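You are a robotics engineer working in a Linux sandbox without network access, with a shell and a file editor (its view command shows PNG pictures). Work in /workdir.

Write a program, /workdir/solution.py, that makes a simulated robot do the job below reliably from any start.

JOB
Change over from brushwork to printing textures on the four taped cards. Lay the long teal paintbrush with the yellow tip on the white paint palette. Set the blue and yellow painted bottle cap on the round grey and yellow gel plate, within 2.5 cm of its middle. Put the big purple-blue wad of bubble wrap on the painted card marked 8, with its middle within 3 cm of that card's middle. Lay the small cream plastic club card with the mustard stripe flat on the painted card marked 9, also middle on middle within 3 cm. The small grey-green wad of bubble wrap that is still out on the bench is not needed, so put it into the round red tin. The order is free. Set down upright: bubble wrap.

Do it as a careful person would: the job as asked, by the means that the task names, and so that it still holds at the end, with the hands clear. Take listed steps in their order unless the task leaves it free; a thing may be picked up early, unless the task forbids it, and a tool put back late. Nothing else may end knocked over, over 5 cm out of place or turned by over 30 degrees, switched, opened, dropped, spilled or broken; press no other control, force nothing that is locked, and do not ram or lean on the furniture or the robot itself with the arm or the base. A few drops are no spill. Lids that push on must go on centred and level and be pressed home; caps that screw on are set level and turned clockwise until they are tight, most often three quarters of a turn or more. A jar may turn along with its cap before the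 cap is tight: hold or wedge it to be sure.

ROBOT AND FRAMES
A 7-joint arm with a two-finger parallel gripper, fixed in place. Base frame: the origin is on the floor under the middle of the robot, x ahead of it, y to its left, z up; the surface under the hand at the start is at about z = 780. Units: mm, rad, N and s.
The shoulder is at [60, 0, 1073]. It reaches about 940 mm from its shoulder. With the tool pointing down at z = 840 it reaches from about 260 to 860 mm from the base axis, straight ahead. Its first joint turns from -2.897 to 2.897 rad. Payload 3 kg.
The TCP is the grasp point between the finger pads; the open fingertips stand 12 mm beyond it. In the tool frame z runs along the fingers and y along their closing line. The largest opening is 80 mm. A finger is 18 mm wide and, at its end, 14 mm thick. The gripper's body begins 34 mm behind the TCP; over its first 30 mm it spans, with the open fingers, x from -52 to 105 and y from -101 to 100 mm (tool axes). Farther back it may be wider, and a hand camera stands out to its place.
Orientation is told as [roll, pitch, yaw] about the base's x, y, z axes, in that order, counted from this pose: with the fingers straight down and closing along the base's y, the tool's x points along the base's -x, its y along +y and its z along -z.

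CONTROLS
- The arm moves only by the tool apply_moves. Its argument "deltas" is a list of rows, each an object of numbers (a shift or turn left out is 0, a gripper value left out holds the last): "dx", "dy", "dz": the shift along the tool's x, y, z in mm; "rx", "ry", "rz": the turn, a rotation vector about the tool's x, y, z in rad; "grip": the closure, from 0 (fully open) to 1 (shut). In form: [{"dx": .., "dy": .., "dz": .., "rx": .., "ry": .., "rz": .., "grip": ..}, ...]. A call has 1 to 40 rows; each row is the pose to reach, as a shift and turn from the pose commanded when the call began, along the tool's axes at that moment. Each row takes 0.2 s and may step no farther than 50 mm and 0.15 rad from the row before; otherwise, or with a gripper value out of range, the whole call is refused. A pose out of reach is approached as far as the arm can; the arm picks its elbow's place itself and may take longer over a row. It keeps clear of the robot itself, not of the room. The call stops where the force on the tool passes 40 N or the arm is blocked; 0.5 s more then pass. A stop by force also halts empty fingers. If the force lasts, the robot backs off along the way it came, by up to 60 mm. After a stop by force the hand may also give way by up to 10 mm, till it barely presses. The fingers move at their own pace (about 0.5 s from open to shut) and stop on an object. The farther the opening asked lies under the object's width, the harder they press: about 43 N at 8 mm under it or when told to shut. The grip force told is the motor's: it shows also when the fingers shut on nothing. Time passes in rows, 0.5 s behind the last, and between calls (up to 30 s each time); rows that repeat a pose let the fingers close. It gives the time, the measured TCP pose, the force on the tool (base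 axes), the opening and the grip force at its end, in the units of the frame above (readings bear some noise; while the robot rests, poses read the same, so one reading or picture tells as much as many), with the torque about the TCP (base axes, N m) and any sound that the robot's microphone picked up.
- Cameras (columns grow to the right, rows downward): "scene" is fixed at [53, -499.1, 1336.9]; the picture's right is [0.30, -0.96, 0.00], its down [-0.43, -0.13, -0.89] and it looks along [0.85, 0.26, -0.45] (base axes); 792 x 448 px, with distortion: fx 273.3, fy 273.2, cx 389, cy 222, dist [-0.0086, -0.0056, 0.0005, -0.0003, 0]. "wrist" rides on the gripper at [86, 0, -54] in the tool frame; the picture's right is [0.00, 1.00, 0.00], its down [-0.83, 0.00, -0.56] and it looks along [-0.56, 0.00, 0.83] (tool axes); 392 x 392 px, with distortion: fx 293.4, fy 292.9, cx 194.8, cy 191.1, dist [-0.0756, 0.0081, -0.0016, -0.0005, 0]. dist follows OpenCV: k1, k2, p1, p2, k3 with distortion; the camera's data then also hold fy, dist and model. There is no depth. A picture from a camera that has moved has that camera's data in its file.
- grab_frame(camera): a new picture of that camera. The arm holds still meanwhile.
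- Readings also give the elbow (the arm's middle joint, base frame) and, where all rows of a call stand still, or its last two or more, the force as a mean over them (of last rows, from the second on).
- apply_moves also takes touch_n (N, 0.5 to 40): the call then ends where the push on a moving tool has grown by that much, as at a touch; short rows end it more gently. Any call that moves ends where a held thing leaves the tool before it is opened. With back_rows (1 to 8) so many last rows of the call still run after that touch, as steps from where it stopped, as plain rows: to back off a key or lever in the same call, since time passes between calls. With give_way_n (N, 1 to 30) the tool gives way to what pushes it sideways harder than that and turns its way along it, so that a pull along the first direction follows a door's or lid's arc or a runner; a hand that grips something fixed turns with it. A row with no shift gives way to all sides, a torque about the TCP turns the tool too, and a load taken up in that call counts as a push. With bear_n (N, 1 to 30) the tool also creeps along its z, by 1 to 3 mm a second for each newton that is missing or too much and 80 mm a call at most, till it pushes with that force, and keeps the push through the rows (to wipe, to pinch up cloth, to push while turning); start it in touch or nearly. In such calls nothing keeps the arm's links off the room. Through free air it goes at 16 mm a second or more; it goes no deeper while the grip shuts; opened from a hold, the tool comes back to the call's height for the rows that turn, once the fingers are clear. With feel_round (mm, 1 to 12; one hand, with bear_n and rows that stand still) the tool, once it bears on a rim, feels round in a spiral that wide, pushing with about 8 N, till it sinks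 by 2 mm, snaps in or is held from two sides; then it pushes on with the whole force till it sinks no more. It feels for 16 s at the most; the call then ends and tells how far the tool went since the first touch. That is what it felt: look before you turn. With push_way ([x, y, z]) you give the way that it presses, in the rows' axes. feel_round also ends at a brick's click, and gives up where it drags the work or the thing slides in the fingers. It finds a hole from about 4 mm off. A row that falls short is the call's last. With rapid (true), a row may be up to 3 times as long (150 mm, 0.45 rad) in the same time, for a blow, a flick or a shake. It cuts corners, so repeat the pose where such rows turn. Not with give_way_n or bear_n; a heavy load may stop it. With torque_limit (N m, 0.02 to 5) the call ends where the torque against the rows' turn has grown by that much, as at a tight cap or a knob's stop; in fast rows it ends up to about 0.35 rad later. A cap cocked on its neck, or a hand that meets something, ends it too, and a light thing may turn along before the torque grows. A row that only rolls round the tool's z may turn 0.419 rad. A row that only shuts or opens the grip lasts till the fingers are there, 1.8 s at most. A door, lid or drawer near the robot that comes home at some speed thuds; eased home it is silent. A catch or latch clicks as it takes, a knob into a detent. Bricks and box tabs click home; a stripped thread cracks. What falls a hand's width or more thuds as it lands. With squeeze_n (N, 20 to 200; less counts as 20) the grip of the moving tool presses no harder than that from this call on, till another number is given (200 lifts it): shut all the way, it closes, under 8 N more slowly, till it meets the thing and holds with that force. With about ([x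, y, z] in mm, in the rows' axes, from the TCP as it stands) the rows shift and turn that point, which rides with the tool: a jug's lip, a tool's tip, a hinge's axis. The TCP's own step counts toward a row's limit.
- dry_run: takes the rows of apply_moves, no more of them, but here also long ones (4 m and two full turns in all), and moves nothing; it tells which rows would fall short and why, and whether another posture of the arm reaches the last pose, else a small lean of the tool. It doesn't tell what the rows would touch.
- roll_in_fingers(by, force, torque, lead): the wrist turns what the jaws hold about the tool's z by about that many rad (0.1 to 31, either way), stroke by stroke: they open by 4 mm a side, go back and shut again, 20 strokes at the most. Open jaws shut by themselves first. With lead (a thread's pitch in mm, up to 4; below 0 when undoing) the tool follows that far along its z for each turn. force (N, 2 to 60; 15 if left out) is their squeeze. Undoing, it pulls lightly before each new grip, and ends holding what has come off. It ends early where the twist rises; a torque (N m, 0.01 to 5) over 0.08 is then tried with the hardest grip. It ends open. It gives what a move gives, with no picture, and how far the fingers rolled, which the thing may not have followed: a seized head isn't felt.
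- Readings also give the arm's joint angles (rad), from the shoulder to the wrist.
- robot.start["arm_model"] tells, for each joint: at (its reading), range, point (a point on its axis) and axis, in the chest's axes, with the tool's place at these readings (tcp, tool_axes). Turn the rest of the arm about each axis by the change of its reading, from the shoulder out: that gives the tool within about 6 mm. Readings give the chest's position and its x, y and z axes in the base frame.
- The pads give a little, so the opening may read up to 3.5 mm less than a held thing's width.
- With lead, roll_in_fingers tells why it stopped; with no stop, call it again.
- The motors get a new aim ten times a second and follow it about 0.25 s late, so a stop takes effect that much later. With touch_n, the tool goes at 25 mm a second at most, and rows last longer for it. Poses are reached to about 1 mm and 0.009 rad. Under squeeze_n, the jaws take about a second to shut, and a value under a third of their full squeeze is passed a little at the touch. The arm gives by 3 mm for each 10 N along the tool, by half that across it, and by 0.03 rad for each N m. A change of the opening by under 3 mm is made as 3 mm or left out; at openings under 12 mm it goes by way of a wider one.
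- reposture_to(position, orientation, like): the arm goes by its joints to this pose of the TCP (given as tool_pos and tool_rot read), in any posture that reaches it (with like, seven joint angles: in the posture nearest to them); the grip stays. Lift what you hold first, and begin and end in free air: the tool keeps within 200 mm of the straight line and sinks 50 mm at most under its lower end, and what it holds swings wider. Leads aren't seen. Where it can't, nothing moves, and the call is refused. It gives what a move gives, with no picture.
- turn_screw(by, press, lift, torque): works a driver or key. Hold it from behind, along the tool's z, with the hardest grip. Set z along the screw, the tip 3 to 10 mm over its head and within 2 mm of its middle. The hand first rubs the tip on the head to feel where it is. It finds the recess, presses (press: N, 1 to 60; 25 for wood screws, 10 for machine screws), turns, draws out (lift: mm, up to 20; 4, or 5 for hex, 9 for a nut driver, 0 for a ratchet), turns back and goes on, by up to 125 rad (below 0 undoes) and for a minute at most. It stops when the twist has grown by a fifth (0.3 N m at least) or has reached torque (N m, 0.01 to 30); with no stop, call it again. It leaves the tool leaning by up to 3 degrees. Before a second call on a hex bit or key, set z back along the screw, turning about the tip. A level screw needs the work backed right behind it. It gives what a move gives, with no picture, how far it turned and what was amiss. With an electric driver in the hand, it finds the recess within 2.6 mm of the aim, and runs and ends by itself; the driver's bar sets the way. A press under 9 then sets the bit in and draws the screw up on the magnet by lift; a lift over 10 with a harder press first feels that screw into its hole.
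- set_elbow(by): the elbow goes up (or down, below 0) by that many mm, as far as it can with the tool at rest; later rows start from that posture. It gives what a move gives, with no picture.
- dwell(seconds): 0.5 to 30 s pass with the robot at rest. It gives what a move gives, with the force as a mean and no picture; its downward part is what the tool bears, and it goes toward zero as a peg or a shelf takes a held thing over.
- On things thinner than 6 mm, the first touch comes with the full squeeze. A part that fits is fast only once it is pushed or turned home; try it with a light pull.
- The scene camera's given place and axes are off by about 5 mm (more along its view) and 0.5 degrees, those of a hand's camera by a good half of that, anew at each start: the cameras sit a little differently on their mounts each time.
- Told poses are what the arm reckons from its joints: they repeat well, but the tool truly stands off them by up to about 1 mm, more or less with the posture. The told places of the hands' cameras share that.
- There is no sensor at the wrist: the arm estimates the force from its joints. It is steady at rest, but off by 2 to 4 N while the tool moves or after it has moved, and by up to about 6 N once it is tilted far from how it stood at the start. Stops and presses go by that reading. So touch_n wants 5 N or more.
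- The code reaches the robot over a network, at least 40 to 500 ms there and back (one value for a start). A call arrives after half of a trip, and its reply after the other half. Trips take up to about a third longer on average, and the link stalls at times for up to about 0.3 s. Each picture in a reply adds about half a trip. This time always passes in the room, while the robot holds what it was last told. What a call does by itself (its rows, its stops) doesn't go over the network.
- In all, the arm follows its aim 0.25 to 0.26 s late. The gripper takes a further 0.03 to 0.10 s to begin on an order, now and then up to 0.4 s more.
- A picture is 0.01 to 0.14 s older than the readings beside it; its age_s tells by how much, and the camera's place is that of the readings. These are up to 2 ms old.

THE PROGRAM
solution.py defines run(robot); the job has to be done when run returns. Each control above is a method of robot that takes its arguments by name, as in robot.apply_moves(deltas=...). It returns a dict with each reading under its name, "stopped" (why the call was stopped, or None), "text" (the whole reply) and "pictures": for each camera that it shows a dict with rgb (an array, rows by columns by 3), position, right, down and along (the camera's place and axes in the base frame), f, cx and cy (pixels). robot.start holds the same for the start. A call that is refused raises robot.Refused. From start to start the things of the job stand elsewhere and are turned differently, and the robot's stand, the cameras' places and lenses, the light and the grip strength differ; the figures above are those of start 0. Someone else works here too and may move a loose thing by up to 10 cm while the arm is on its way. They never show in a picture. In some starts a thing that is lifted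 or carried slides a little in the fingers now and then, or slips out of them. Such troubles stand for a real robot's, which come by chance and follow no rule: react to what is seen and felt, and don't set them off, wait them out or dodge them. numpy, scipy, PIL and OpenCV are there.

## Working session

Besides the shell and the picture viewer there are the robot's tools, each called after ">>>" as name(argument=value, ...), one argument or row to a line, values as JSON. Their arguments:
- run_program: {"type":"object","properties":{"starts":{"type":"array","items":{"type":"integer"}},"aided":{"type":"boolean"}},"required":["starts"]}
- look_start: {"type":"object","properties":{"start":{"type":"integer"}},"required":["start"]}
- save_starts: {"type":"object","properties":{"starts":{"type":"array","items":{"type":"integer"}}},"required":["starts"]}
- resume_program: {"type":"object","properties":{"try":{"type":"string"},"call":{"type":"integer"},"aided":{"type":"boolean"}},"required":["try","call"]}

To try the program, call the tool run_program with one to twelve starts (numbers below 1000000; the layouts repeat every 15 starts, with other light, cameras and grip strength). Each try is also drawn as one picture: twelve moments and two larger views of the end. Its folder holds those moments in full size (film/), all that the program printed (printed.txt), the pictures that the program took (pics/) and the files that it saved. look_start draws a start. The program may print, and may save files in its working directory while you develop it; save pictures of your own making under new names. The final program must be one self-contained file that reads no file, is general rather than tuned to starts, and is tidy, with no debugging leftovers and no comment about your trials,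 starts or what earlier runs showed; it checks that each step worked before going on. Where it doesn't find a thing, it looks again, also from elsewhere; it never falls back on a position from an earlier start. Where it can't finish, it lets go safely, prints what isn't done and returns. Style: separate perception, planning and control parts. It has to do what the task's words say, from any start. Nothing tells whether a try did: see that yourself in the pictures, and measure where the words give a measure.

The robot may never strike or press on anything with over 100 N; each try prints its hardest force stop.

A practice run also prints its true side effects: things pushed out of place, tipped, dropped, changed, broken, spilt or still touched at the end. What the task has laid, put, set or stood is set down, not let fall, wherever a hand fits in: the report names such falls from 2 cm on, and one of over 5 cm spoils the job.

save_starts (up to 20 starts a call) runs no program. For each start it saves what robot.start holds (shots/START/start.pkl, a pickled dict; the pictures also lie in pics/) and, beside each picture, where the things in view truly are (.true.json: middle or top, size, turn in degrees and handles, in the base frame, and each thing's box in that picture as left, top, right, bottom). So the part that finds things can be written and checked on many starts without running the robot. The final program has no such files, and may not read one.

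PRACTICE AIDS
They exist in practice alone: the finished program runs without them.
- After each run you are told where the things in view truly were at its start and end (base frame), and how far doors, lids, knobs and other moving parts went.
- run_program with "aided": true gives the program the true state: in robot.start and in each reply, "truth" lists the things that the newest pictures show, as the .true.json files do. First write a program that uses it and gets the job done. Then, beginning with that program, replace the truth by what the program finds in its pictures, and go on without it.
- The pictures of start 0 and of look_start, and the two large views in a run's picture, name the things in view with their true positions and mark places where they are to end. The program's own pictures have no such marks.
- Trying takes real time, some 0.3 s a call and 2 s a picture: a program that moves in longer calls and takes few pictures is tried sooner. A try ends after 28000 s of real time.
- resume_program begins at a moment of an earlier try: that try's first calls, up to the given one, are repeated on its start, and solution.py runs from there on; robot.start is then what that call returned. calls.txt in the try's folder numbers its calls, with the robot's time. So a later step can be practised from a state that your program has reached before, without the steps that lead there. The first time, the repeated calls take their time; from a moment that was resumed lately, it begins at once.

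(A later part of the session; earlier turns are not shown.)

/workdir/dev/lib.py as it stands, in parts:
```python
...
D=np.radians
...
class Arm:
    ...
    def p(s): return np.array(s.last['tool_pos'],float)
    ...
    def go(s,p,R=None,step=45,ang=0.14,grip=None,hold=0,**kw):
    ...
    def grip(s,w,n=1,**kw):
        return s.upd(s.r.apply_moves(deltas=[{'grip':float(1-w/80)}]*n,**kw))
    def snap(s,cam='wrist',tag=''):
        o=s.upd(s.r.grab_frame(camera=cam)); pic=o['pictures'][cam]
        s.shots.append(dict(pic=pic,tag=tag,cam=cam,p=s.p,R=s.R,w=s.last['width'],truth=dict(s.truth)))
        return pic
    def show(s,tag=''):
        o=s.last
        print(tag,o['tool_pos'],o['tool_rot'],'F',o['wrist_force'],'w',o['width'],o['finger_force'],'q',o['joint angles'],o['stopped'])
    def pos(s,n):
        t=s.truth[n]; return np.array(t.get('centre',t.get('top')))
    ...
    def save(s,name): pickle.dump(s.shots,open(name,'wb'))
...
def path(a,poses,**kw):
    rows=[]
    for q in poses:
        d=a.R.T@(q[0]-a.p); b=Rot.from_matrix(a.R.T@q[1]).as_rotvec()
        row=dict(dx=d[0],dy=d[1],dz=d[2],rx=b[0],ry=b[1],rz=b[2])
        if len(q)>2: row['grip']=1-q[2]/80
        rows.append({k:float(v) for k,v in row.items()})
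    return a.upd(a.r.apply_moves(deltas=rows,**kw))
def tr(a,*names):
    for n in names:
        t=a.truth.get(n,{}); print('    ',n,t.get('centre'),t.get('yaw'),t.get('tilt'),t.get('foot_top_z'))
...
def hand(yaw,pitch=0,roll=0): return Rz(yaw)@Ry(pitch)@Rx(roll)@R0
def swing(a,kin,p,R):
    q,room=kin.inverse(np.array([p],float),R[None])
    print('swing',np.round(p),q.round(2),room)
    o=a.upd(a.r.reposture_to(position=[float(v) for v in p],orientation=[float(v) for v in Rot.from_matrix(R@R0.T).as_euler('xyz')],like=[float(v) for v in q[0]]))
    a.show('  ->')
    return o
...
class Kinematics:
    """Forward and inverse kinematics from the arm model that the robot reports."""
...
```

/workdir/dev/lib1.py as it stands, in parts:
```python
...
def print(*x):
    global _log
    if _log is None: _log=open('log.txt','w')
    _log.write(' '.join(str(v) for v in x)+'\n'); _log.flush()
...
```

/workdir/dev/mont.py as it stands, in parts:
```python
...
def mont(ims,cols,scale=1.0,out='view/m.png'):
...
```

```bash
cd /workdir; mkdir -p src; cat > src/a_head.py <<'E'
import itertools
from dataclasses import dataclass, field

import cv2
import numpy as np
from scipy import ndimage, optimize
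from scipy.spatial.transform import Rotation

UP = np.array([0.0, 0.0, 1.0])
TOOL_DOWN = np.diag([-1.0, 1.0, -1.0])
STRETCHED_ELBOW=0.5

def unit(vectors):
    return vectors / np.linalg.norm(vectors, axis=-1, keepdims=True)


def wrapped(angle):
    return (angle + np.pi) % (2 * np.pi) - np.pi


class Grid:
    """A level raster over the bench: rows run along the base's x, columns along its y."""

    def __init__(self, low, high, step):
        self.low, self.step = np.array(low[:2], float), step
        self.shape = tuple(int(n) + 1 for n in np.round((np.array(high[:2]) - self.low) / step))

    @classmethod
    def around(cls, middle, reach, step):
        return cls(np.array(middle[:2]) - reach, np.array(middle[:2]) + reach, step)

    def places(self):
        return self.low + self.step * np.moveaxis(np.indices(self.shape), 0, -1)

    def points(self, z):
        return np.dstack([self.places(), np.broadcast_to(z, self.shape)])

    def place(self, cell):
        return self.low + self.step * np.asarray(cell, float)

    def cell(self, place):
        return (np.asarray(place)[..., :2] - self.low) / self.step


class View:
    """One picture with the place of its camera."""

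    def __init__(self, picture, opening=80.0):
        self.rgb = np.asarray(picture["rgb"], np.float32)
        self.told_place = np.array(picture["position"], float)
        axes = np.column_stack([picture["right"], picture["down"], picture["along"]])
        self.told_axes = Rotation.from_matrix(axes).as_matrix()
        self.focal = np.array([picture["f"], picture.get("fy", picture["f"])])
        self.centre = np.array([picture["cx"], picture["cy"]])
        self.lens = np.array(picture.get("dist", np.zeros(5)), float)
        self.place, self.axes = self.told_place, self.told_axes
        self.clear = self.without_fingers(opening)

    def correct(self, mount):
        """Applies the mount's error: a shift and a turn in the camera's own axes."""
        self.place = self.told_place + self.told_axes @ mount[:3]
        self.axes = self.told_axes @ Rotation.from_rotvec(mount[3:]).as_matrix()
        return self

    def without_fingers(self, opening):
        """The mask of the pixels that the fingers leave clear."""
        clear = np.ones(self.rgb.shape[:2], np.uint8)
        for side in (-1, 1):
            corners = np.array([[x, side * (opening / 2 + y), z] for x in (-14, 14)
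                                for y, z in ((-3, 15), (18, 15), (-3, -34), (34, -34))])
            pixels = self.pixels((corners - CAMERA_PLACE) @ CAMERA_AXES)
            cv2.fillConvexPoly(clear, cv2.convexHull(pixels.astype(np.int32)), 0)
        return clear

    def pixels(self, local):
        depth = np.maximum(local[..., 2], 1.0)
        x, y = np.clip(local[..., 0] / depth, -1.5, 1.5), np.clip(local[..., 1] / depth, -1.5, 1.5)
        k1, k2, p1, p2, k3 = (float(k) for k in self.lens)
        r2 = x * x + y * y
        gain = 1 + r2 * (k1 + r2 * (k2 + r2 * k3))
        bent = np.stack([x * gain + 2 * p1 * x * y + p2 * (r2 + 2 * x * x),
                         y * gain + 2 * p2 * x * y + p1 * (r2 + 2 * y * y)], -1)
        return bent * self.focal + self.centre

    def project(self, points):
        return self.pixels((points - self.place) @ self.axes)

    def local_rays(self, pixels):
        matrix = np.array([[self.focal[0], 0, self.centre[0]], [0, self.focal[1], self.centre[1]], [0, 0, 1]])
        flat = cv2.undistortPoints(np.asarray(pixels, float).reshape(-1, 1, 2), matrix, self.lens)[:, 0]
        return unit(np.column_stack([flat, np.ones(len(flat))]))

    def on_level(self, pixels, z):
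        """Where the rays through the pixels meet the level z."""
        rays = self.local_rays(pixels) @ self.axes.T
        return self.place + rays * (z - self.place[2]) / rays[:, 2:]

    def sample(self, points, image=None):
        """The picture (or a map made from it) at a raster of points, and which of them are seen."""
        pixels = self.project(points).astype(np.float32)
        image = self.rgb if image is None else image
        values = cv2.remap(image, pixels, None, cv2.INTER_LINEAR, borderMode=cv2.BORDER_REPLICATE)
        return values, cv2.remap(self.clear, pixels, None, cv2.INTER_NEAREST) > 0

CAMERA_PLACE = np.array([86.0, 0.0, -54.0])
CAMERA_AXES = np.array([[0.0, -0.827, -0.562], [1.0, 0.0, 0.0], [0.0, -0.562, 0.827]])


def matched_rays(views):
    """Features seen in two pictures: the pictures' numbers and the rays in their cameras' axes."""
    sift, matcher = cv2.SIFT_create(900, contrastThreshold=0.015, enable_precise_upscale=True), cv2.BFMatcher()
    found = []
    for view in views:
        grey = cv2.cvtColor(view.rgb.astype(np.uint8), cv2.COLOR_RGB2GRAY)
        spots, looks = sift.detectAndCompute(grey, view.clear)
        found.append((view.local_rays([spot.pt for spot in spots]), looks) if len(spots) > 1 else None)
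    matches = []
    for i, j in itertools.combinations(range(len(views)), 2):
        if found[i] and found[j] and 50 < np.linalg.norm(views[i].place - views[j].place) < 400:
            for best, second in matcher.knnMatch(found[i][1], found[j][1], k=2):
                if best.distance < 0.7 * second.distance:
                    matches.append([i, j, *found[i][0][best.queryIdx], *found[j][0][best.trainIdx]])
    matches = np.array(matches).reshape(-1, 8)
    return matches[:, 0].astype(int), matches[:, 1].astype(int), matches[:, 2:5], matches[:, 5:]


def calibrate(views):
    """The error of the hand camera's mount, and the bench's height, from overlapping pictures."""
    first, second, rays_1, rays_2 = matched_rays(views)

    def meet(mount):
        places = np.array([view.correct(mount).place for view in views])
        axes = np.array([view.axes for view in views])
        a, b = np.einsum("nij,nj->ni", axes[first], rays_1), np.einsum("nij,nj->ni", axes[second], rays_2)
        base, normal = places[second] - places[first], np.cross(a, b)
        size = np.linalg.norm(normal, axis=1) + 1e-6
        depth = np.sum(np.cross(base, b) * normal, 1) / size ** 2
        return np.sum(base * normal, 1) / size, places[first] + a * depth[:, None]

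    def misfit(mount):
        return np.concatenate([meet(mount)[0][good], mount / [3, 3, 3, 0.006, 0.006, 0.006]])

    mount = np.zeros(6)
    for limit in (12.0, 2.0):
        gaps, points = meet(mount)
        good = (np.abs(gaps) < limit) & (np.abs(points[:, 2] - 780 - 60) < 100)
        mount = optimize.least_squares(misfit, mount, loss="soft_l1", f_scale=0.5, x_scale=[1, 1, 1, .003, .003, .003]).x
    gaps, points = meet(mount)
    return mount, gaps[good], points[good]
E
cat > dev/t2.py <<'E'
import sys,pickle,time,glob
exec(open('src/a_head.py').read())
np.set_printoptions(precision=4,suppress=True)
for f in sorted(glob.glob('runs/007*/survey.pkl')):
    S=pickle.load(open(f,'rb')); V=[View(s['pic']) for s in S]
    for sub in (range(18),range(0,18,2),[1,2,3,5,6,7,9,10,12,13,16]):
        t=time.time(); m,g,p=calibrate([V[i] for i in sub])
        z=p[:,2]; near=p[:,0]<S[0]['truth']['paint palette']['centre'][0]-100
        c8=np.array(S[-1]['truth']['number 8 card']['top']); on=(np.abs(p[:,:2]-c8[:2]+[48,78])<[80,130]).all(1)
        print(f,m,len(g),np.median(np.abs(g)).round(2),'wood',np.median(z[near]).round(2),near.sum(),'cards',np.median(z[on]).round(2),on.sum(),round(time.time()-t,1))
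    print(S[0]['R'].T@(V[0].told_place-S[0]['p']),S[0]['R'].T@V[0].told_axes)
E
python3 dev/t2.py
```

```text
runs/007_start3/survey.pkl [-0.9969 -0.3684 -3.4086  0.0003 -0.0006 -0.0031] 4983 0.28 wood 782.72 231 cards 781.64 1684 1.1
runs/007_start3/survey.pkl [-0.4009 -0.1924 -3.4381  0.0003 -0.0016 -0.0032] 757 0.35 wood 780.63 47 cards 781.6 268 0.4
runs/007_start3/survey.pkl [-1.5872 -0.2787 -3.5791  0.0003  0.0006 -0.0034] 2067 0.27 wood 785.26 168 cards 781.64 757 0.6
[ 85.136   -0.2286 -53.7105] [[-0.0014 -0.8263 -0.5632]
 [ 1.     -0.0002 -0.0022]
 [ 0.0017 -0.5632  0.8263]]
runs/007_start5/survey.pkl [ 1.5315  2.9588 -2.0996 -0.0002  0.0013  0.0004] 5649 0.48 wood 783.26 230 cards 780.97 2094 1.1
runs/007_start5/survey.pkl [ 1.9944  4.0614 -2.6827  0.001   0.0008 -0.0012] 851 0.38 wood 782.28 29 cards 783.21 320 0.4
runs/007_start5/survey.pkl [ 0.7636  3.5961 -2.1863  0.0006  0.0031 -0.0004] 2457 0.59 wood 787.26 107 cards 781.15 1059 0.6
[ 84.2444  -0.393  -53.4948] [[ 0.     -0.827  -0.5622]
 [ 1.      0.0007 -0.0011]
 [ 0.0013 -0.5622  0.827 ]]
runs/007_start7/survey.pkl [ 0.6852  3.0707 -4.2856  0.0031 -0.0025 -0.0068] 9404 0.24 wood 783.2 164 cards 780.78 2986 1.1
runs/007_start7/survey.pkl [ 0.9174  3.4421 -4.5346  0.0035 -0.0029 -0.0069] 1833 0.24 wood 780.28 24 cards 781.33 730 0.4
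runs/007_start7/survey.pkl [ 0.7001  3.0834 -4.3758  0.0031 -0.0026 -0.0069] 5032 0.27 wood 783.09 107 cards 780.7 1784 0.6
[ 85.5477   1.4939 -53.073 ] [[-0.0012 -0.8284 -0.5601]
 [ 1.     -0.0003 -0.0017]
 [ 0.0013 -0.5601  0.8284]]
```

```bash
cd /workdir; cat > dev/t3.py <<'E'
import sys,pickle,time,glob
exec(open('src/a_head.py').read())
sys.path.insert(0,'dev'); from mont import mont
def flat(view):
    K=np.array([[view.focal[0],0,view.centre[0]],[0,view.focal[1],view.centre[1]],[0,0,1]])
    K2=K.copy(); K2[:2,:2]*=0.5; K2[:2,2]=110
    img=np.log(cv2.GaussianBlur(view.rgb,(0,0),1.0)+12)
    hp=img-cv2.GaussianBlur(img,(0,0),5)
    mx,my=cv2.initUndistortRectifyMap(K,view.lens,None,K2,(220,220),cv2.CV_32FC1)
    clear=cv2.erode(view.clear,np.ones((9,9),np.uint8),borderValue=0).astype(np.float32)
    return cv2.remap(np.dstack([hp*clear[...,None],clear]),mx,my,cv2.INTER_LINEAR),K2
def heights(V,grid,level):
    F=[flat(v) for v in V]
    zs=np.concatenate([np.arange(0,24,4),np.arange(24,200,6)])
    sc=[]
    box=lambda x: cv2.GaussianBlur(x,(0,0),1.6)
    for z in zs:
        tot=np.zeros(grid.shape+(3,),np.float32); own=np.zeros(grid.shape,np.float32); n=own.copy()
        for v,(im,K) in zip(V,F):
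            H=K@v.axes.T@np.column_stack([[0,grid.step,0],[grid.step,0,0],np.array([*grid.low,level+z])-v.place])
            w=cv2.warpPerspective(im,H,grid.shape[::-1],flags=cv2.INTER_LINEAR|cv2.WARP_INVERSE_MAP)
            seen=w[...,3]>0.99; c=w[...,:3]
            e=np.einsum('ijk,ijk->ij',c,c); g=seen/np.sqrt(box(e)+0.04**2)
            tot+=c*g[...,None]; own+=e*g*g; n+=seen
        sc.append(np.where(n>=3,box((np.einsum('ijk,ijk->ij',tot,tot)-own)/np.maximum(n*(n-1),6)),0))
    sc=np.array(sc)
    return zs[sc.argmax(0)],sc.max(0),sc[0]
def mosaic(V,grid,z):
    P=grid.points(z); tot=0;W=0
    for v in V:
        c,s=v.sample(P); d=unit(P-v.place); w=s*(-d[...,2])**40
        tot=tot+c*w[...,None]; W=W+w
    return (tot/(W[...,None]+1e-20))
if __name__=='__main__':
  ims=[]
  for f in sorted(glob.glob('runs/007*/survey.pkl')):
    S=pickle.load(open(f,'rb')); V=[View(s['pic']) for s in S]; calibrate(V)
    g=Grid([150,-350],[1020,700],3.); t=time.time(); h,s,s0=heights(V,g,781); print(time.time()-t)
    ok=(s>0.5)&(s>s0+0.15)
    col=cv2.applyColorMap(np.clip(h*1.3,0,255).astype(np.uint8),cv2.COLORMAP_TURBO); col[~ok]=0
    ims+=[mosaic(V,g,781)[...,::-1].astype(np.uint8),col,(np.clip(s,0,1)*255).astype(np.uint8)]
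  mont([i[::-1,::-1].copy() for i in ims],3,1.6)
E
python3 dev/t3.py
```

```text
2.0158095359802246
2.000891923904419
2.141219139099121
```

View /workdir/view/m.png

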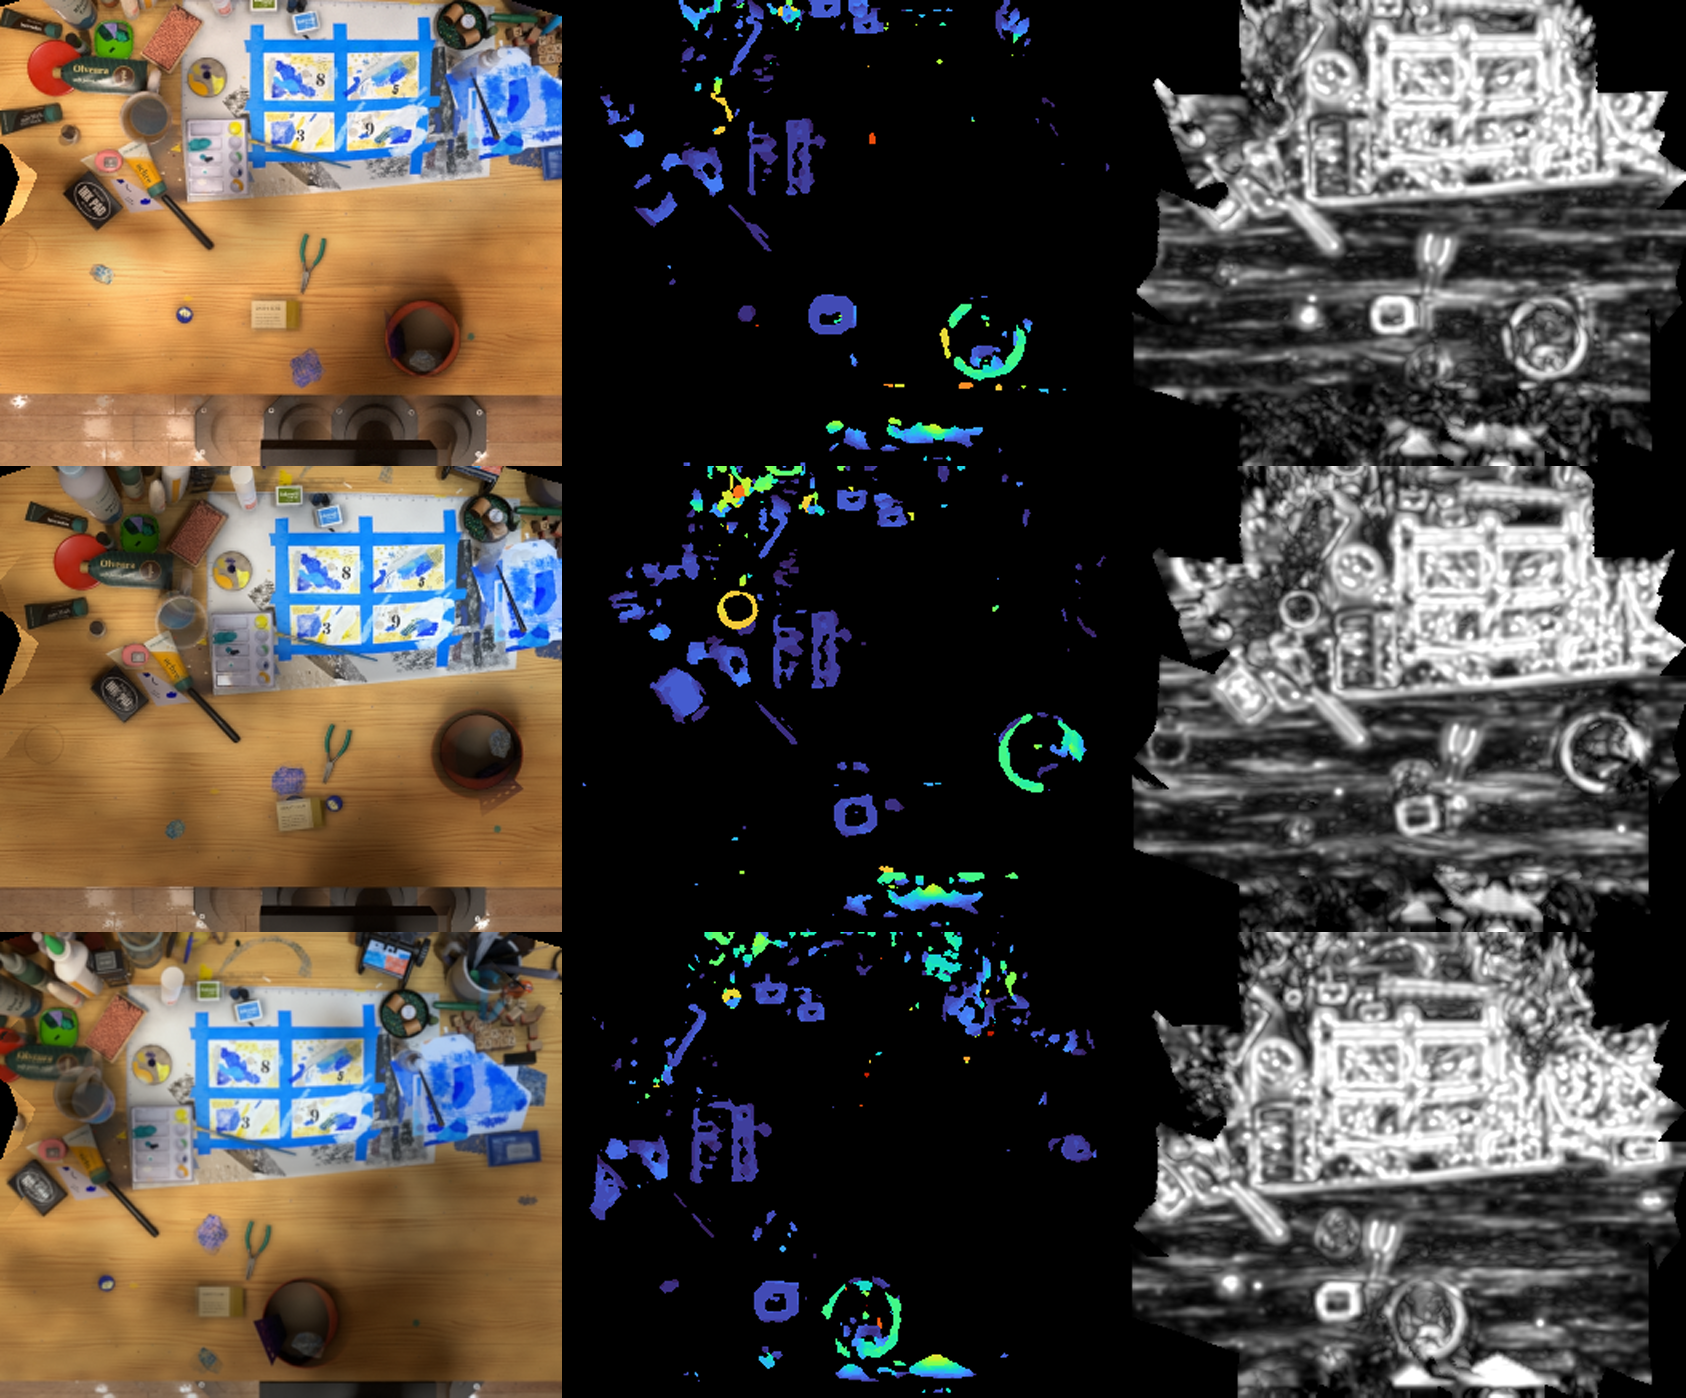

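```bash
cd /workdir
cat > dev/e5.py <<'E'
def run(robot):
    a=Arm(robot); kin=Kinematics(robot.start)
    gel=a.pos('round gel plate'); c8=a.pos('number 8 card'); c9=a.pos('number 9 card'); pal=a.pos('paint palette'); tin=a.pos('red scrap tin')
    def ring(c,h,yaws):
        for d in ((55,0),(0,55),(-55,0),(0,-55),(0,0)): view(a,kin,[c[0]+d[0],c[1]+d[1],780],h,yaws)
    b=np.degrees(np.arctan2(gel[1],gel[0]-60))
    ring(gel-[50,-20,0],400,[180+b]); ring(c9,400,[180]); ring(tin,330,[0])
    def over(p,R,z=1000):
        a.go([a.p[0],a.p[1],max(a.p[2],z)]); swing(a,kin,[p[0],p[1],z],R)
    # cap
    p=a.pos('large painted bottle cap'); N='large painted bottle cap'
    R=hand(np.arctan2(p[1],p[0]),D(28)); over(p,R); a.go([p[0],p[1],820],R,grip=1-50/80); a.snap()
    a.go([p[0],p[1],785],R,step=1.5,touch_n=6); a.show('touch'); a.go(a.p+[0,0,2]); a.show()
    a.grip(0,2,squeeze_n=25); a.show('grip'); dz=a.p[2]-780; a.go(a.p+[0,0,40],step=15); a.snap(); tr(a,N)
    R=hand(D(180+b-30),D(28)); over(gel,R); a.snap(); a.go([gel[0],gel[1],787+dz+8],R,step=20); a.show(); a.snap(); tr(a,N)
    a.go([gel[0],gel[1],787+dz-6],R,step=1.5,touch_n=6); a.show('touch'); a.grip(45); a.go(a.p+[0,0,60],step=15); a.snap(); tr(a,N,'round gel plate','water mug')
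    # brush
    N='round paintbrush'; p=a.pos(N); R=hand(D(75)); over(p,R); a.go([p[0],p[1],830],R,grip=1-30/80); a.snap()
    a.go([p[0],p[1],788],R,step=2,touch_n=6); a.show('touch'); a.go(a.p+[0,0,2]); a.show()
    a.grip(0,2,squeeze_n=25); a.show('grip'); a.go(a.p+[0,0,60],step=15); a.snap(); tr(a,N)
    R=hand(D(0)); a.go([pal[0],pal[1],950],R); a.go([pal[0],pal[1],820],R,step=20); a.snap(); tr(a,N)
    a.go([pal[0],pal[1],795],R,step=1.5,touch_n=6); a.show('touch'); a.grip(16); a.snap(); tr(a,N); a.go(a.p+[0,0,60],step=15); a.snap(); tr(a,N,'paint palette')
    # wads
    for N,zg in (('blue bubble wrap wad',838),('green bubble wrap wad',832)):
        a.grip(80); p=a.pos(N); over(p,hand(0)); a.snap()
        for yaw in (-30,0,30,60,90,120):
            p=a.pos(N); R=hand(D(yaw)); a.go([p[0],p[1],900],R); a.snap(tag=N); a.go([p[0],p[1],zg],R,step=8,touch_n=6); a.show('down')
            a.grip(0,2,squeeze_n=20); a.show('grip'); a.snap(); tr(a,N); a.grip(80); a.go(a.p+[0,0,60],step=15); a.snap(); tr(a,N)
    a.save('shots.pkl')
E
cat dev/lib.py dev/e5.py > solution.py
```

```text
(no output)
```

>>> run_program(
  starts=[0],
  aided=true,
)

```text
start 0: the program ran to its end; ended at 310 s after 169 calls; force stops 1, the hardest at 40 N; side effects: none; picture: runs/008_start0/film.png
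truly, at the start (base frame, mm): round paintbrush middle [682.0, 92.0, 787.0], turned 75.0 degrees; paint palette middle [675.0, 247.0, 788.0], turned -89.0 degrees; large painted bottle cap middle [449.0, 432.0, 784.0], turned -19.0 degrees; round gel plate middle [824.0, 265.0, 784.0], turned -90.0 degrees; blue bubble wrap wad middle [470.0, 161.0, 823.0], turned -89.0 degrees; number 8 card top [825.0, 93.0, 782.0], turned -90.0 degrees; green bubble wrap wad middle [413.0, 322.0, 817.0], turned 20.0 degrees; red scrap tin middle [416.0, -172.0, 819.0], turned -18.0 degrees; plastic club card middle [380.0, 137.0, 797.0], turned -90.0 degrees; number 9 card top [728.0, -62.0, 782.0], turned -90.0 degrees; black marker middle [553.0, 302.0, 788.0], turned -137.0 degrees; black ink pad lid middle [593.0, 476.0, 794.0], turned -138.0 degrees; ochre paint tube cap middle [613.0, 360.0, 799.0], turned 118.0 degrees; white paper scrap middle [604.0, 404.0, 780.0], its own corners [[570.0, 409.0, 780.0], [578.0, 344.0, 780.0], [633.0, 420.0, 780.0], [633.0, 447.0, 780.0]], 100% lying open; black ink pad middle [593.0, 476.0, 787.0], turned -138.0 degrees; punch button middle [662.0, 443.0, 808.0], slid to -0.0 (shut 0.0, open 4.0)
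truly, at the end (base frame, mm): round paintbrush middle [674.0, 247.0, 798.0], turned 0.0 degrees; paint palette middle [675.0, 247.0, 788.0], turned -89.0 degrees; large painted bottle cap middle [832.0, 263.0, 791.0], turned 105.0 degrees; round gel plate middle [824.0, 265.0, 784.0], turned -90.0 degrees; blue bubble wrap wad middle [481.0, 181.0, 823.0], turned 36.0 degrees; number 8 card top [825.0, 93.0, 782.0], turned -90.0 degrees; green bubble wrap wad middle [388.0, 301.0, 817.0], turned -174.0 degrees; red scrap tin middle [416.0, -172.0, 819.0], turned -18.0 degrees; plastic club card middle [380.0, 137.0, 797.0], turned -90.0 degrees; number 9 card top [728.0, -62.0, 782.0], turned -90.0 degrees; black marker middle [553.0, 302.0, 788.0], turned -137.0 degrees; ochre paint tube cap middle [613.0, 360.0, 799.0], turned 118.0 degrees; white paper scrap middle [604.0, 404.0, 780.0], its own corners [[570.0, 409.0, 780.0], [578.0, 344.0, 780.0], [633.0, 420.0, 780.0], [633.0, 447.0, 780.0]], 100% lying open; pliers handle middle [487.0, 82.0, 784.0], turned to 4.4 degrees (shut 0.0, open 40.0); teal pliers middle [471.0, 67.0, 784.0], turned -105.0 degrees; black ink pad lid middle [593.0, 476.0, 794.0], turned -138.0 degrees
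truly, parts that move: punch button slides from 0 (shut) to 4 (open) mm: -0 at the start, -0 to -0 on the way, -0 at the end; water mister pump slides from 0 (shut) to 6 (open) mm: -0 at the start, -0 to -0 on the way, -0 at the end; pliers handle turns from 0 (shut) to 40 (open) degrees: 4.4 at the start, 4.4 to 4.4 on the way, 4.4 at the end; date stamp handle slides from 0 (shut) to 12 (open) mm: -0 at the start, -0 to -0 on the way, -0 at the end
```

```bash
cd /workdir; grep -v -e '^swing' -e '^  ->' runs/008_start0/log.txt | sed 's/ q \[[^]]*\]//' | cut -c1-170
```

```text
touch [449.0, 432.6, 795.3] [0.005, 0.492, 0.768] F [1.3, 0.4, 2.3] w 50.0 0.0 stopped in row 20: the force on the tool changed by as much as was asked; the commanded pos
 [449.0, 432.8, 797.7] [0.005, 0.492, 0.768] F [1.3, 0.6, 1.5] w 50.0 0.0 None
grip [449.0, 432.7, 797.5] [0.005, 0.492, 0.768] F [0.9, 0.5, 1.5] w 29.1 24.2 None
     large painted bottle cap [448.0, 433.0, 824.0] -19.0 0 [820.0, 829.0]
 [832.2, 262.5, 841.9] [-0.064, 0.478, 2.902] F [1.1, 1.4, 0.5] w 29.1 24.6 stopped in row 10: the force on the tool passed its limit at 40 N (the readings are from after
     large painted bottle cap [832.0, 263.0, 830.0] 105.0 4 [824.0, 836.0]
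touch [832.0, 262.0, 838.3] [-0.068, 0.471, 2.895] F [4.3, -0.4, -0.1] w 29.1 24.7 stopped in row 7: the force on the tool changed by as much as was asked; the commanded 
     large painted bottle cap [832.0, 263.0, 791.0] 105.0 0 [787.0, 796.0]
     round gel plate [824.0, 265.0, 784.0] -90.0 0 [782.0, 787.0]
     water mug [769.0, 371.0, 843.0] -6.0 0 [780.0, 906.0]
touch [682.5, 92.0, 794.8] [0.003, 0.001, 1.309] F [0.7, 0.7, 2.3] w 30.1 0.2 stopped in row 21: the force on the tool changed by as much as was asked; the commanded pose
 [682.5, 92.2, 796.3] [0.003, 0.001, 1.309] F [1.2, 1.3, 1.4] w 30.1 0.0 None
grip [682.5, 92.2, 796.2] [0.002, 0.001, 1.309] F [1.3, 0.9, 1.2] w 6.6 33.4 None
     round paintbrush [681.0, 92.0, 847.0] 75.0 0 [842.0, 851.0]
     round paintbrush [674.0, 247.0, 810.0] 0.0 0 [805.0, 815.0]
touch [675.3, 246.6, 807.7] [0.004, 0.002, -0.007] F [0.6, 0.4, 1.2] w 6.6 33.5 stopped in row 13: the force on the tool changed by as much as was asked; the commanded po
     round paintbrush [674.0, 247.0, 798.0] 0.0 1 [792.0, 803.0]
     round paintbrush [674.0, 247.0, 798.0] 0.0 1 [792.0, 803.0]
     paint palette [675.0, 247.0, 788.0] -89.0 0 [782.0, 794.0]
down [470.2, 161.2, 838.0] [0.003, -0.002, -0.52] F [0.0, -0.4, 1.3] w 79.7 0.0 None
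grip [470.1, 161.3, 839.7] [0.004, -0.002, -0.518] F [0.2, 0.4, 4.5] w 37.3 17.0 None
     blue bubble wrap wad [475.0, 163.0, 824.0] -112.0 1 [780.0, 867.0]
     blue bubble wrap wad [475.0, 163.0, 823.0] -112.0 0 [780.0, 866.0]
down [475.4, 163.4, 838.1] [-0.002, 0.002, 0.0] F [2.0, 0.5, 1.1] w 79.7 0.1 None
grip [474.7, 163.3, 838.2] [-0.002, 0.002, 0.0] F [1.6, 1.0, 0.9] w 37.6 15.0 None
     blue bubble wrap wad [479.0, 164.0, 824.0] -81.0 2 [780.0, 868.0]
     blue bubble wrap wad [478.0, 166.0, 823.0] -81.0 0 [780.0, 866.0]
down [477.5, 165.8, 837.5] [-0.004, 0.0, 0.52] F [1.1, 1.9, 1.0] w 79.6 0.0 None
grip [478.3, 165.6, 837.5] [-0.006, 0.0, 0.522] F [2.0, 0.9, 1.7] w 37.9 14.2 None
     blue bubble wrap wad [484.0, 170.0, 824.0] -51.0 1 [780.0, 867.0]
     blue bubble wrap wad [484.0, 171.0, 823.0] -51.0 0 [780.0, 866.0]
down [483.7, 171.3, 838.0] [0.003, 0.0, 1.045] F [1.5, 1.6, 0.3] w 79.7 0.0 None
grip [483.8, 171.3, 837.9] [0.003, 0.0, 1.045] F [1.3, 1.7, 0.8] w 51.6 8.7 None
     blue bubble wrap wad [486.0, 177.0, 823.0] -20.0 0 [780.0, 866.0]
     blue bubble wrap wad [486.0, 177.0, 823.0] -19.0 0 [780.0, 866.0]
down [486.6, 176.8, 838.0] [0.004, 0.0, 1.571] F [1.3, 0.4, 1.0] w 79.4 0.0 None
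grip [486.4, 176.7, 838.3] [0.009, 0.002, 1.571] F [2.5, 1.0, 2.2] w 40.3 12.9 None
     blue bubble wrap wad [485.0, 181.0, 824.0] 7.0 2 [780.0, 869.0]
     blue bubble wrap wad [484.0, 181.0, 823.0] 7.0 0 [780.0, 866.0]
down [483.5, 180.2, 837.9] [0.0, 0.002, 2.089] F [1.7, 0.8, 1.4] w 79.9 0.0 None
grip [483.5, 180.2, 837.8] [-0.004, 0.002, 2.096] F [0.4, 0.4, 2.4] w 47.6 8.7 None
     blue bubble wrap wad [481.0, 182.0, 824.0] 34.0 2 [779.0, 868.0]
     blue bubble wrap wad [481.0, 181.0, 823.0] 36.0 0 [780.0, 866.0]
down [413.0, 322.2, 832.7] [0.0, 0.001, -0.52] F [0.8, -0.1, -0.5] w 79.8 0.1 None
grip [413.5, 322.7, 833.4] [0.003, 0.002, -0.522] F [1.6, 0.2, 4.0] w 18.3 18.5 None
     green bubble wrap wad [412.0, 325.0, 818.0] 34.0 2 [780.0, 856.0]
     green bubble wrap wad [413.0, 326.0, 817.0] 34.0 0 [780.0, 854.0]
down [412.4, 325.9, 832.1] [0.0, 0.004, -0.002] F [1.8, 0.7, 0.7] w 79.5 0.1 None
grip [412.7, 325.6, 831.6] [-0.007, 0.0, -0.005] F [2.4, -0.4, 2.0] w 19.2 19.0 None
     green bubble wrap wad [404.0, 327.0, 819.0] 68.0 11 [779.0, 859.0]
     green bubble wrap wad [403.0, 321.0, 817.0] 68.0 0 [780.0, 854.0]
down [403.1, 321.4, 832.4] [-0.002, -0.005, 0.529] F [1.2, 1.2, -0.4] w 79.9 0.1 None
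grip [403.9, 321.5, 833.0] [0.002, -0.005, 0.527] F [1.4, 1.2, 1.4] w 20.4 17.7 None
     green bubble wrap wad [395.0, 319.0, 817.0] 96.0 2 [780.0, 855.0]
     green bubble wrap wad [395.0, 318.0, 817.0] 96.0 0 [780.0, 854.0]
down [396.0, 317.8, 832.4] [0.002, 0.002, 1.04] F [1.3, 0.4, 0.5] w 80.0 0.1 None
grip [396.3, 317.8, 833.0] [0.002, 0.0, 1.04] F [1.8, 0.0, 1.4] w 21.6 17.5 None
     green bubble wrap wad [390.0, 312.0, 818.0] 123.0 2 [780.0, 855.0]
     green bubble wrap wad [390.0, 312.0, 817.0] 123.0 0 [780.0, 854.0]
down [389.7, 311.7, 832.5] [-0.002, 0.002, 1.572] F [0.4, -0.1, 0.9] w 79.8 0.0 None
grip [389.5, 312.0, 833.5] [0.0, 0.002, 1.569] F [0.0, 0.7, 2.7] w 19.3 14.4 None
     green bubble wrap wad [388.0, 306.0, 817.0] 155.0 2 [780.0, 855.0]
     green bubble wrap wad [388.0, 305.0, 817.0] 155.0 0 [780.0, 854.0]
down [388.1, 305.0, 831.7] [-0.003, -0.003, 2.092] F [1.5, 1.3, 0.3] w 79.6 0.1 None
grip [388.0, 305.1, 832.2] [-0.002, -0.002, 2.091] F [0.7, 1.1, 3.3] w 21.7 17.7 None
     green bubble wrap wad [388.0, 302.0, 817.0] -174.0 2 [780.0, 855.0]
     green bubble wrap wad [388.0, 301.0, 817.0] -174.0 0 [780.0, 854.0]
```

```bash
cd /workdir; python3 - <<'E'
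import pickle,sys,cv2
sys.path.insert(0,'dev'); from mont import mont
S=pickle.load(open('runs/008_start0/shots.pkl','rb')); print(len(S))
ims=[]
for k in (0,5,10,15,16,17,18,19,20,22,24,25,26,27,29,30,44,45,46,49):
    i=S[k]['pic']['rgb'][...,::-1].copy(); cv2.putText(i,str(k),(2,14),0,0.5,(255,255,255)); ims.append(i)
mont(ims,5,0.85)
E
```

```text
63
```

View /workdir/view/m.png

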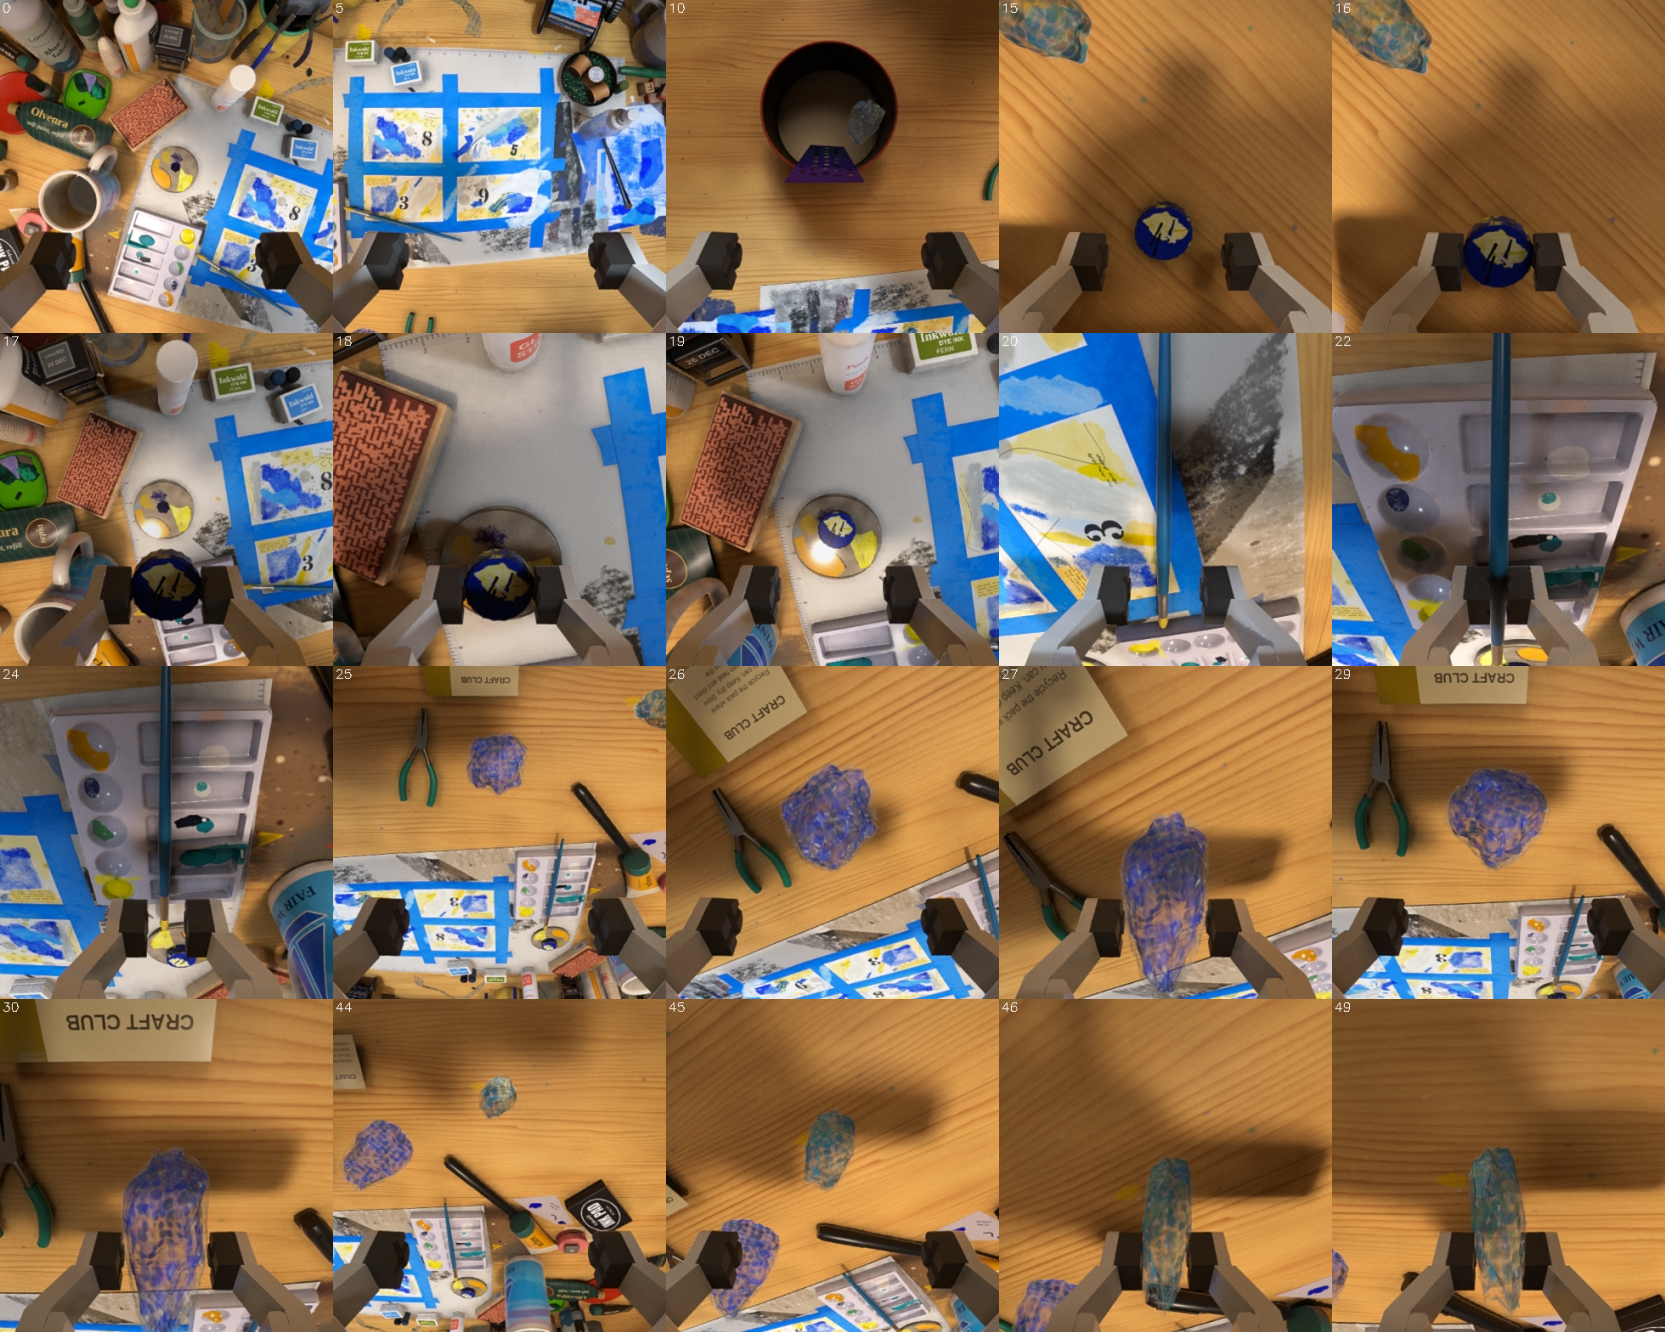

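```bash
cd /workdir; cat > dev/t4.py <<'E'
import sys,pickle,time,glob
exec(open('src/a_head.py').read())
sys.path.insert(0,'dev'); from mont import mont
from t3 import mosaic
def prep(view):
    K=np.array([[view.focal[0],0,view.centre[0]],[0,view.focal[1],view.centre[1]],[0,0,1]])
    img=np.log(cv2.GaussianBlur(view.rgb,(0,0),0.8)+12)
    hp=img-cv2.GaussianBlur(img,(0,0),4)
    return cv2.undistort(np.dstack([hp,view.clear.astype(np.float32)]),K,view.lens),K
def depth(ref,others,level):
    im0,K0=prep(ref); O=[prep(o) for o in others]
    zs=np.concatenate([np.arange(-4,60,4),np.arange(60,200,2.5)])
    box=lambda x: cv2.GaussianBlur(x,(0,0),2.2)
    a=im0[...,:3]; ea=box(np.einsum('ijk,ijk->ij',a,a))+0.015**2
    sc=[]
    for z in zs:
        def Hm(v,K): return K@v.axes.T@np.column_stack([[1,0,0],[0,1,0],np.array([0,0,level+z])-v.place])
        s=[]
        for o,(im,K) in zip(others,O):
            w=cv2.warpPerspective(im,Hm(o,K)@np.linalg.inv(Hm(ref,K0)),im0.shape[1::-1],flags=cv2.INTER_LINEAR|cv2.WARP_INVERSE_MAP)
            b=w[...,:3]; s.append((w[...,3]>0.99)*box(np.einsum('ijk,ijk->ij',a,b))/np.sqrt(ea*(box(np.einsum('ijk,ijk->ij',b,b))+0.015**2)))
        s=np.sort(s,0); sc.append(s[1:].mean(0))
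    sc=np.array(sc); zi=zs[sc.argmax(0)]; best=sc.max(0)
    rival=np.where(np.abs(zs[:,None,None]-zi)>20,sc,-1).max(0)
    return zi,best,rival,K0,im0[...,3]>0.99
S=pickle.load(open('runs/008_start0/shots.pkl','rb')); V=[View(s['pic'],s['w']) for s in S[:15]]; print(calibrate(V)[0])
ims=[]
for k in (0,5,10):
    t=time.time(); ref=V[k+4]; z,b,r,K,cl=depth(ref,V[k:k+4],781); print(time.time()-t)
    ok=(b>0.6)&(b>r+0.1)&cl
    col=cv2.applyColorMap(np.clip(z*1.3,0,255).astype(np.uint8),cv2.COLORMAP_TURBO); col[~ok]=0
    v,u=np.nonzero(ok); rays=np.column_stack([u,v,np.ones(len(u))])@np.linalg.inv(K).T@ref.axes.T
    P=ref.place+rays*((781+z[ok]-ref.place[2])/rays[:,2])[:,None]
    g=Grid.around(ref.place,260,2.); H=np.zeros(g.shape); c=np.round(g.cell(P)).astype(int); m=((c>=0)&(c<g.shape)).all(1); np.maximum.at(H,tuple(c[m].T),z[ok][m])
    ims+=[ref.rgb[...,::-1].astype(np.uint8),col,cv2.resize(cv2.applyColorMap(np.clip(H*1.3,0,255).astype(np.uint8),cv2.COLORMAP_TURBO)[::-1,::-1].copy(),(392,392),interpolation=cv2.INTER_NEAREST)]
    if k==0:
        m=(np.abs(P[:,:2]-[790,365])<[90,55]).all(1)&(P[:,2]>830); Q=P[m]
        for x in range(700,860,10):
            q=Q[(Q[:,0]>=x)&(Q[:,0]<x+10)]
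            if len(q): print(x,len(q),np.percentile(q[:,1],[2,98]).round(),np.percentile(q[:,2],[50,95]).round())
mont(ims,3,1.15)
E
python3 dev/t4.py
```

```text
[-5.37685264e-01  6.01557782e-01 -4.90942161e+00  2.70782952e-03
  8.94127492e-03 -1.54112782e-03]
2.391366481781006
710 89 [354. 388.] [908. 911.]
720 740 [343. 403.] [908. 911.]
730 553 [337. 412.] [906. 908.]
740 501 [333. 414.] [906. 908.]
750 481 [333. 411.] [906. 908.]
760 559 [334. 412.] [906. 911.]
770 626 [339. 408.] [906. 911.]
780 455 [350. 399.] [908. 911.]
790 148 [346. 369.] [894. 905.]
800 113 [352. 369.] [881. 894.]
810 173 [352. 373.] [878. 884.]
820 170 [348. 373.] [864. 878.]
2.4051551818847656
2.545729875564575
```

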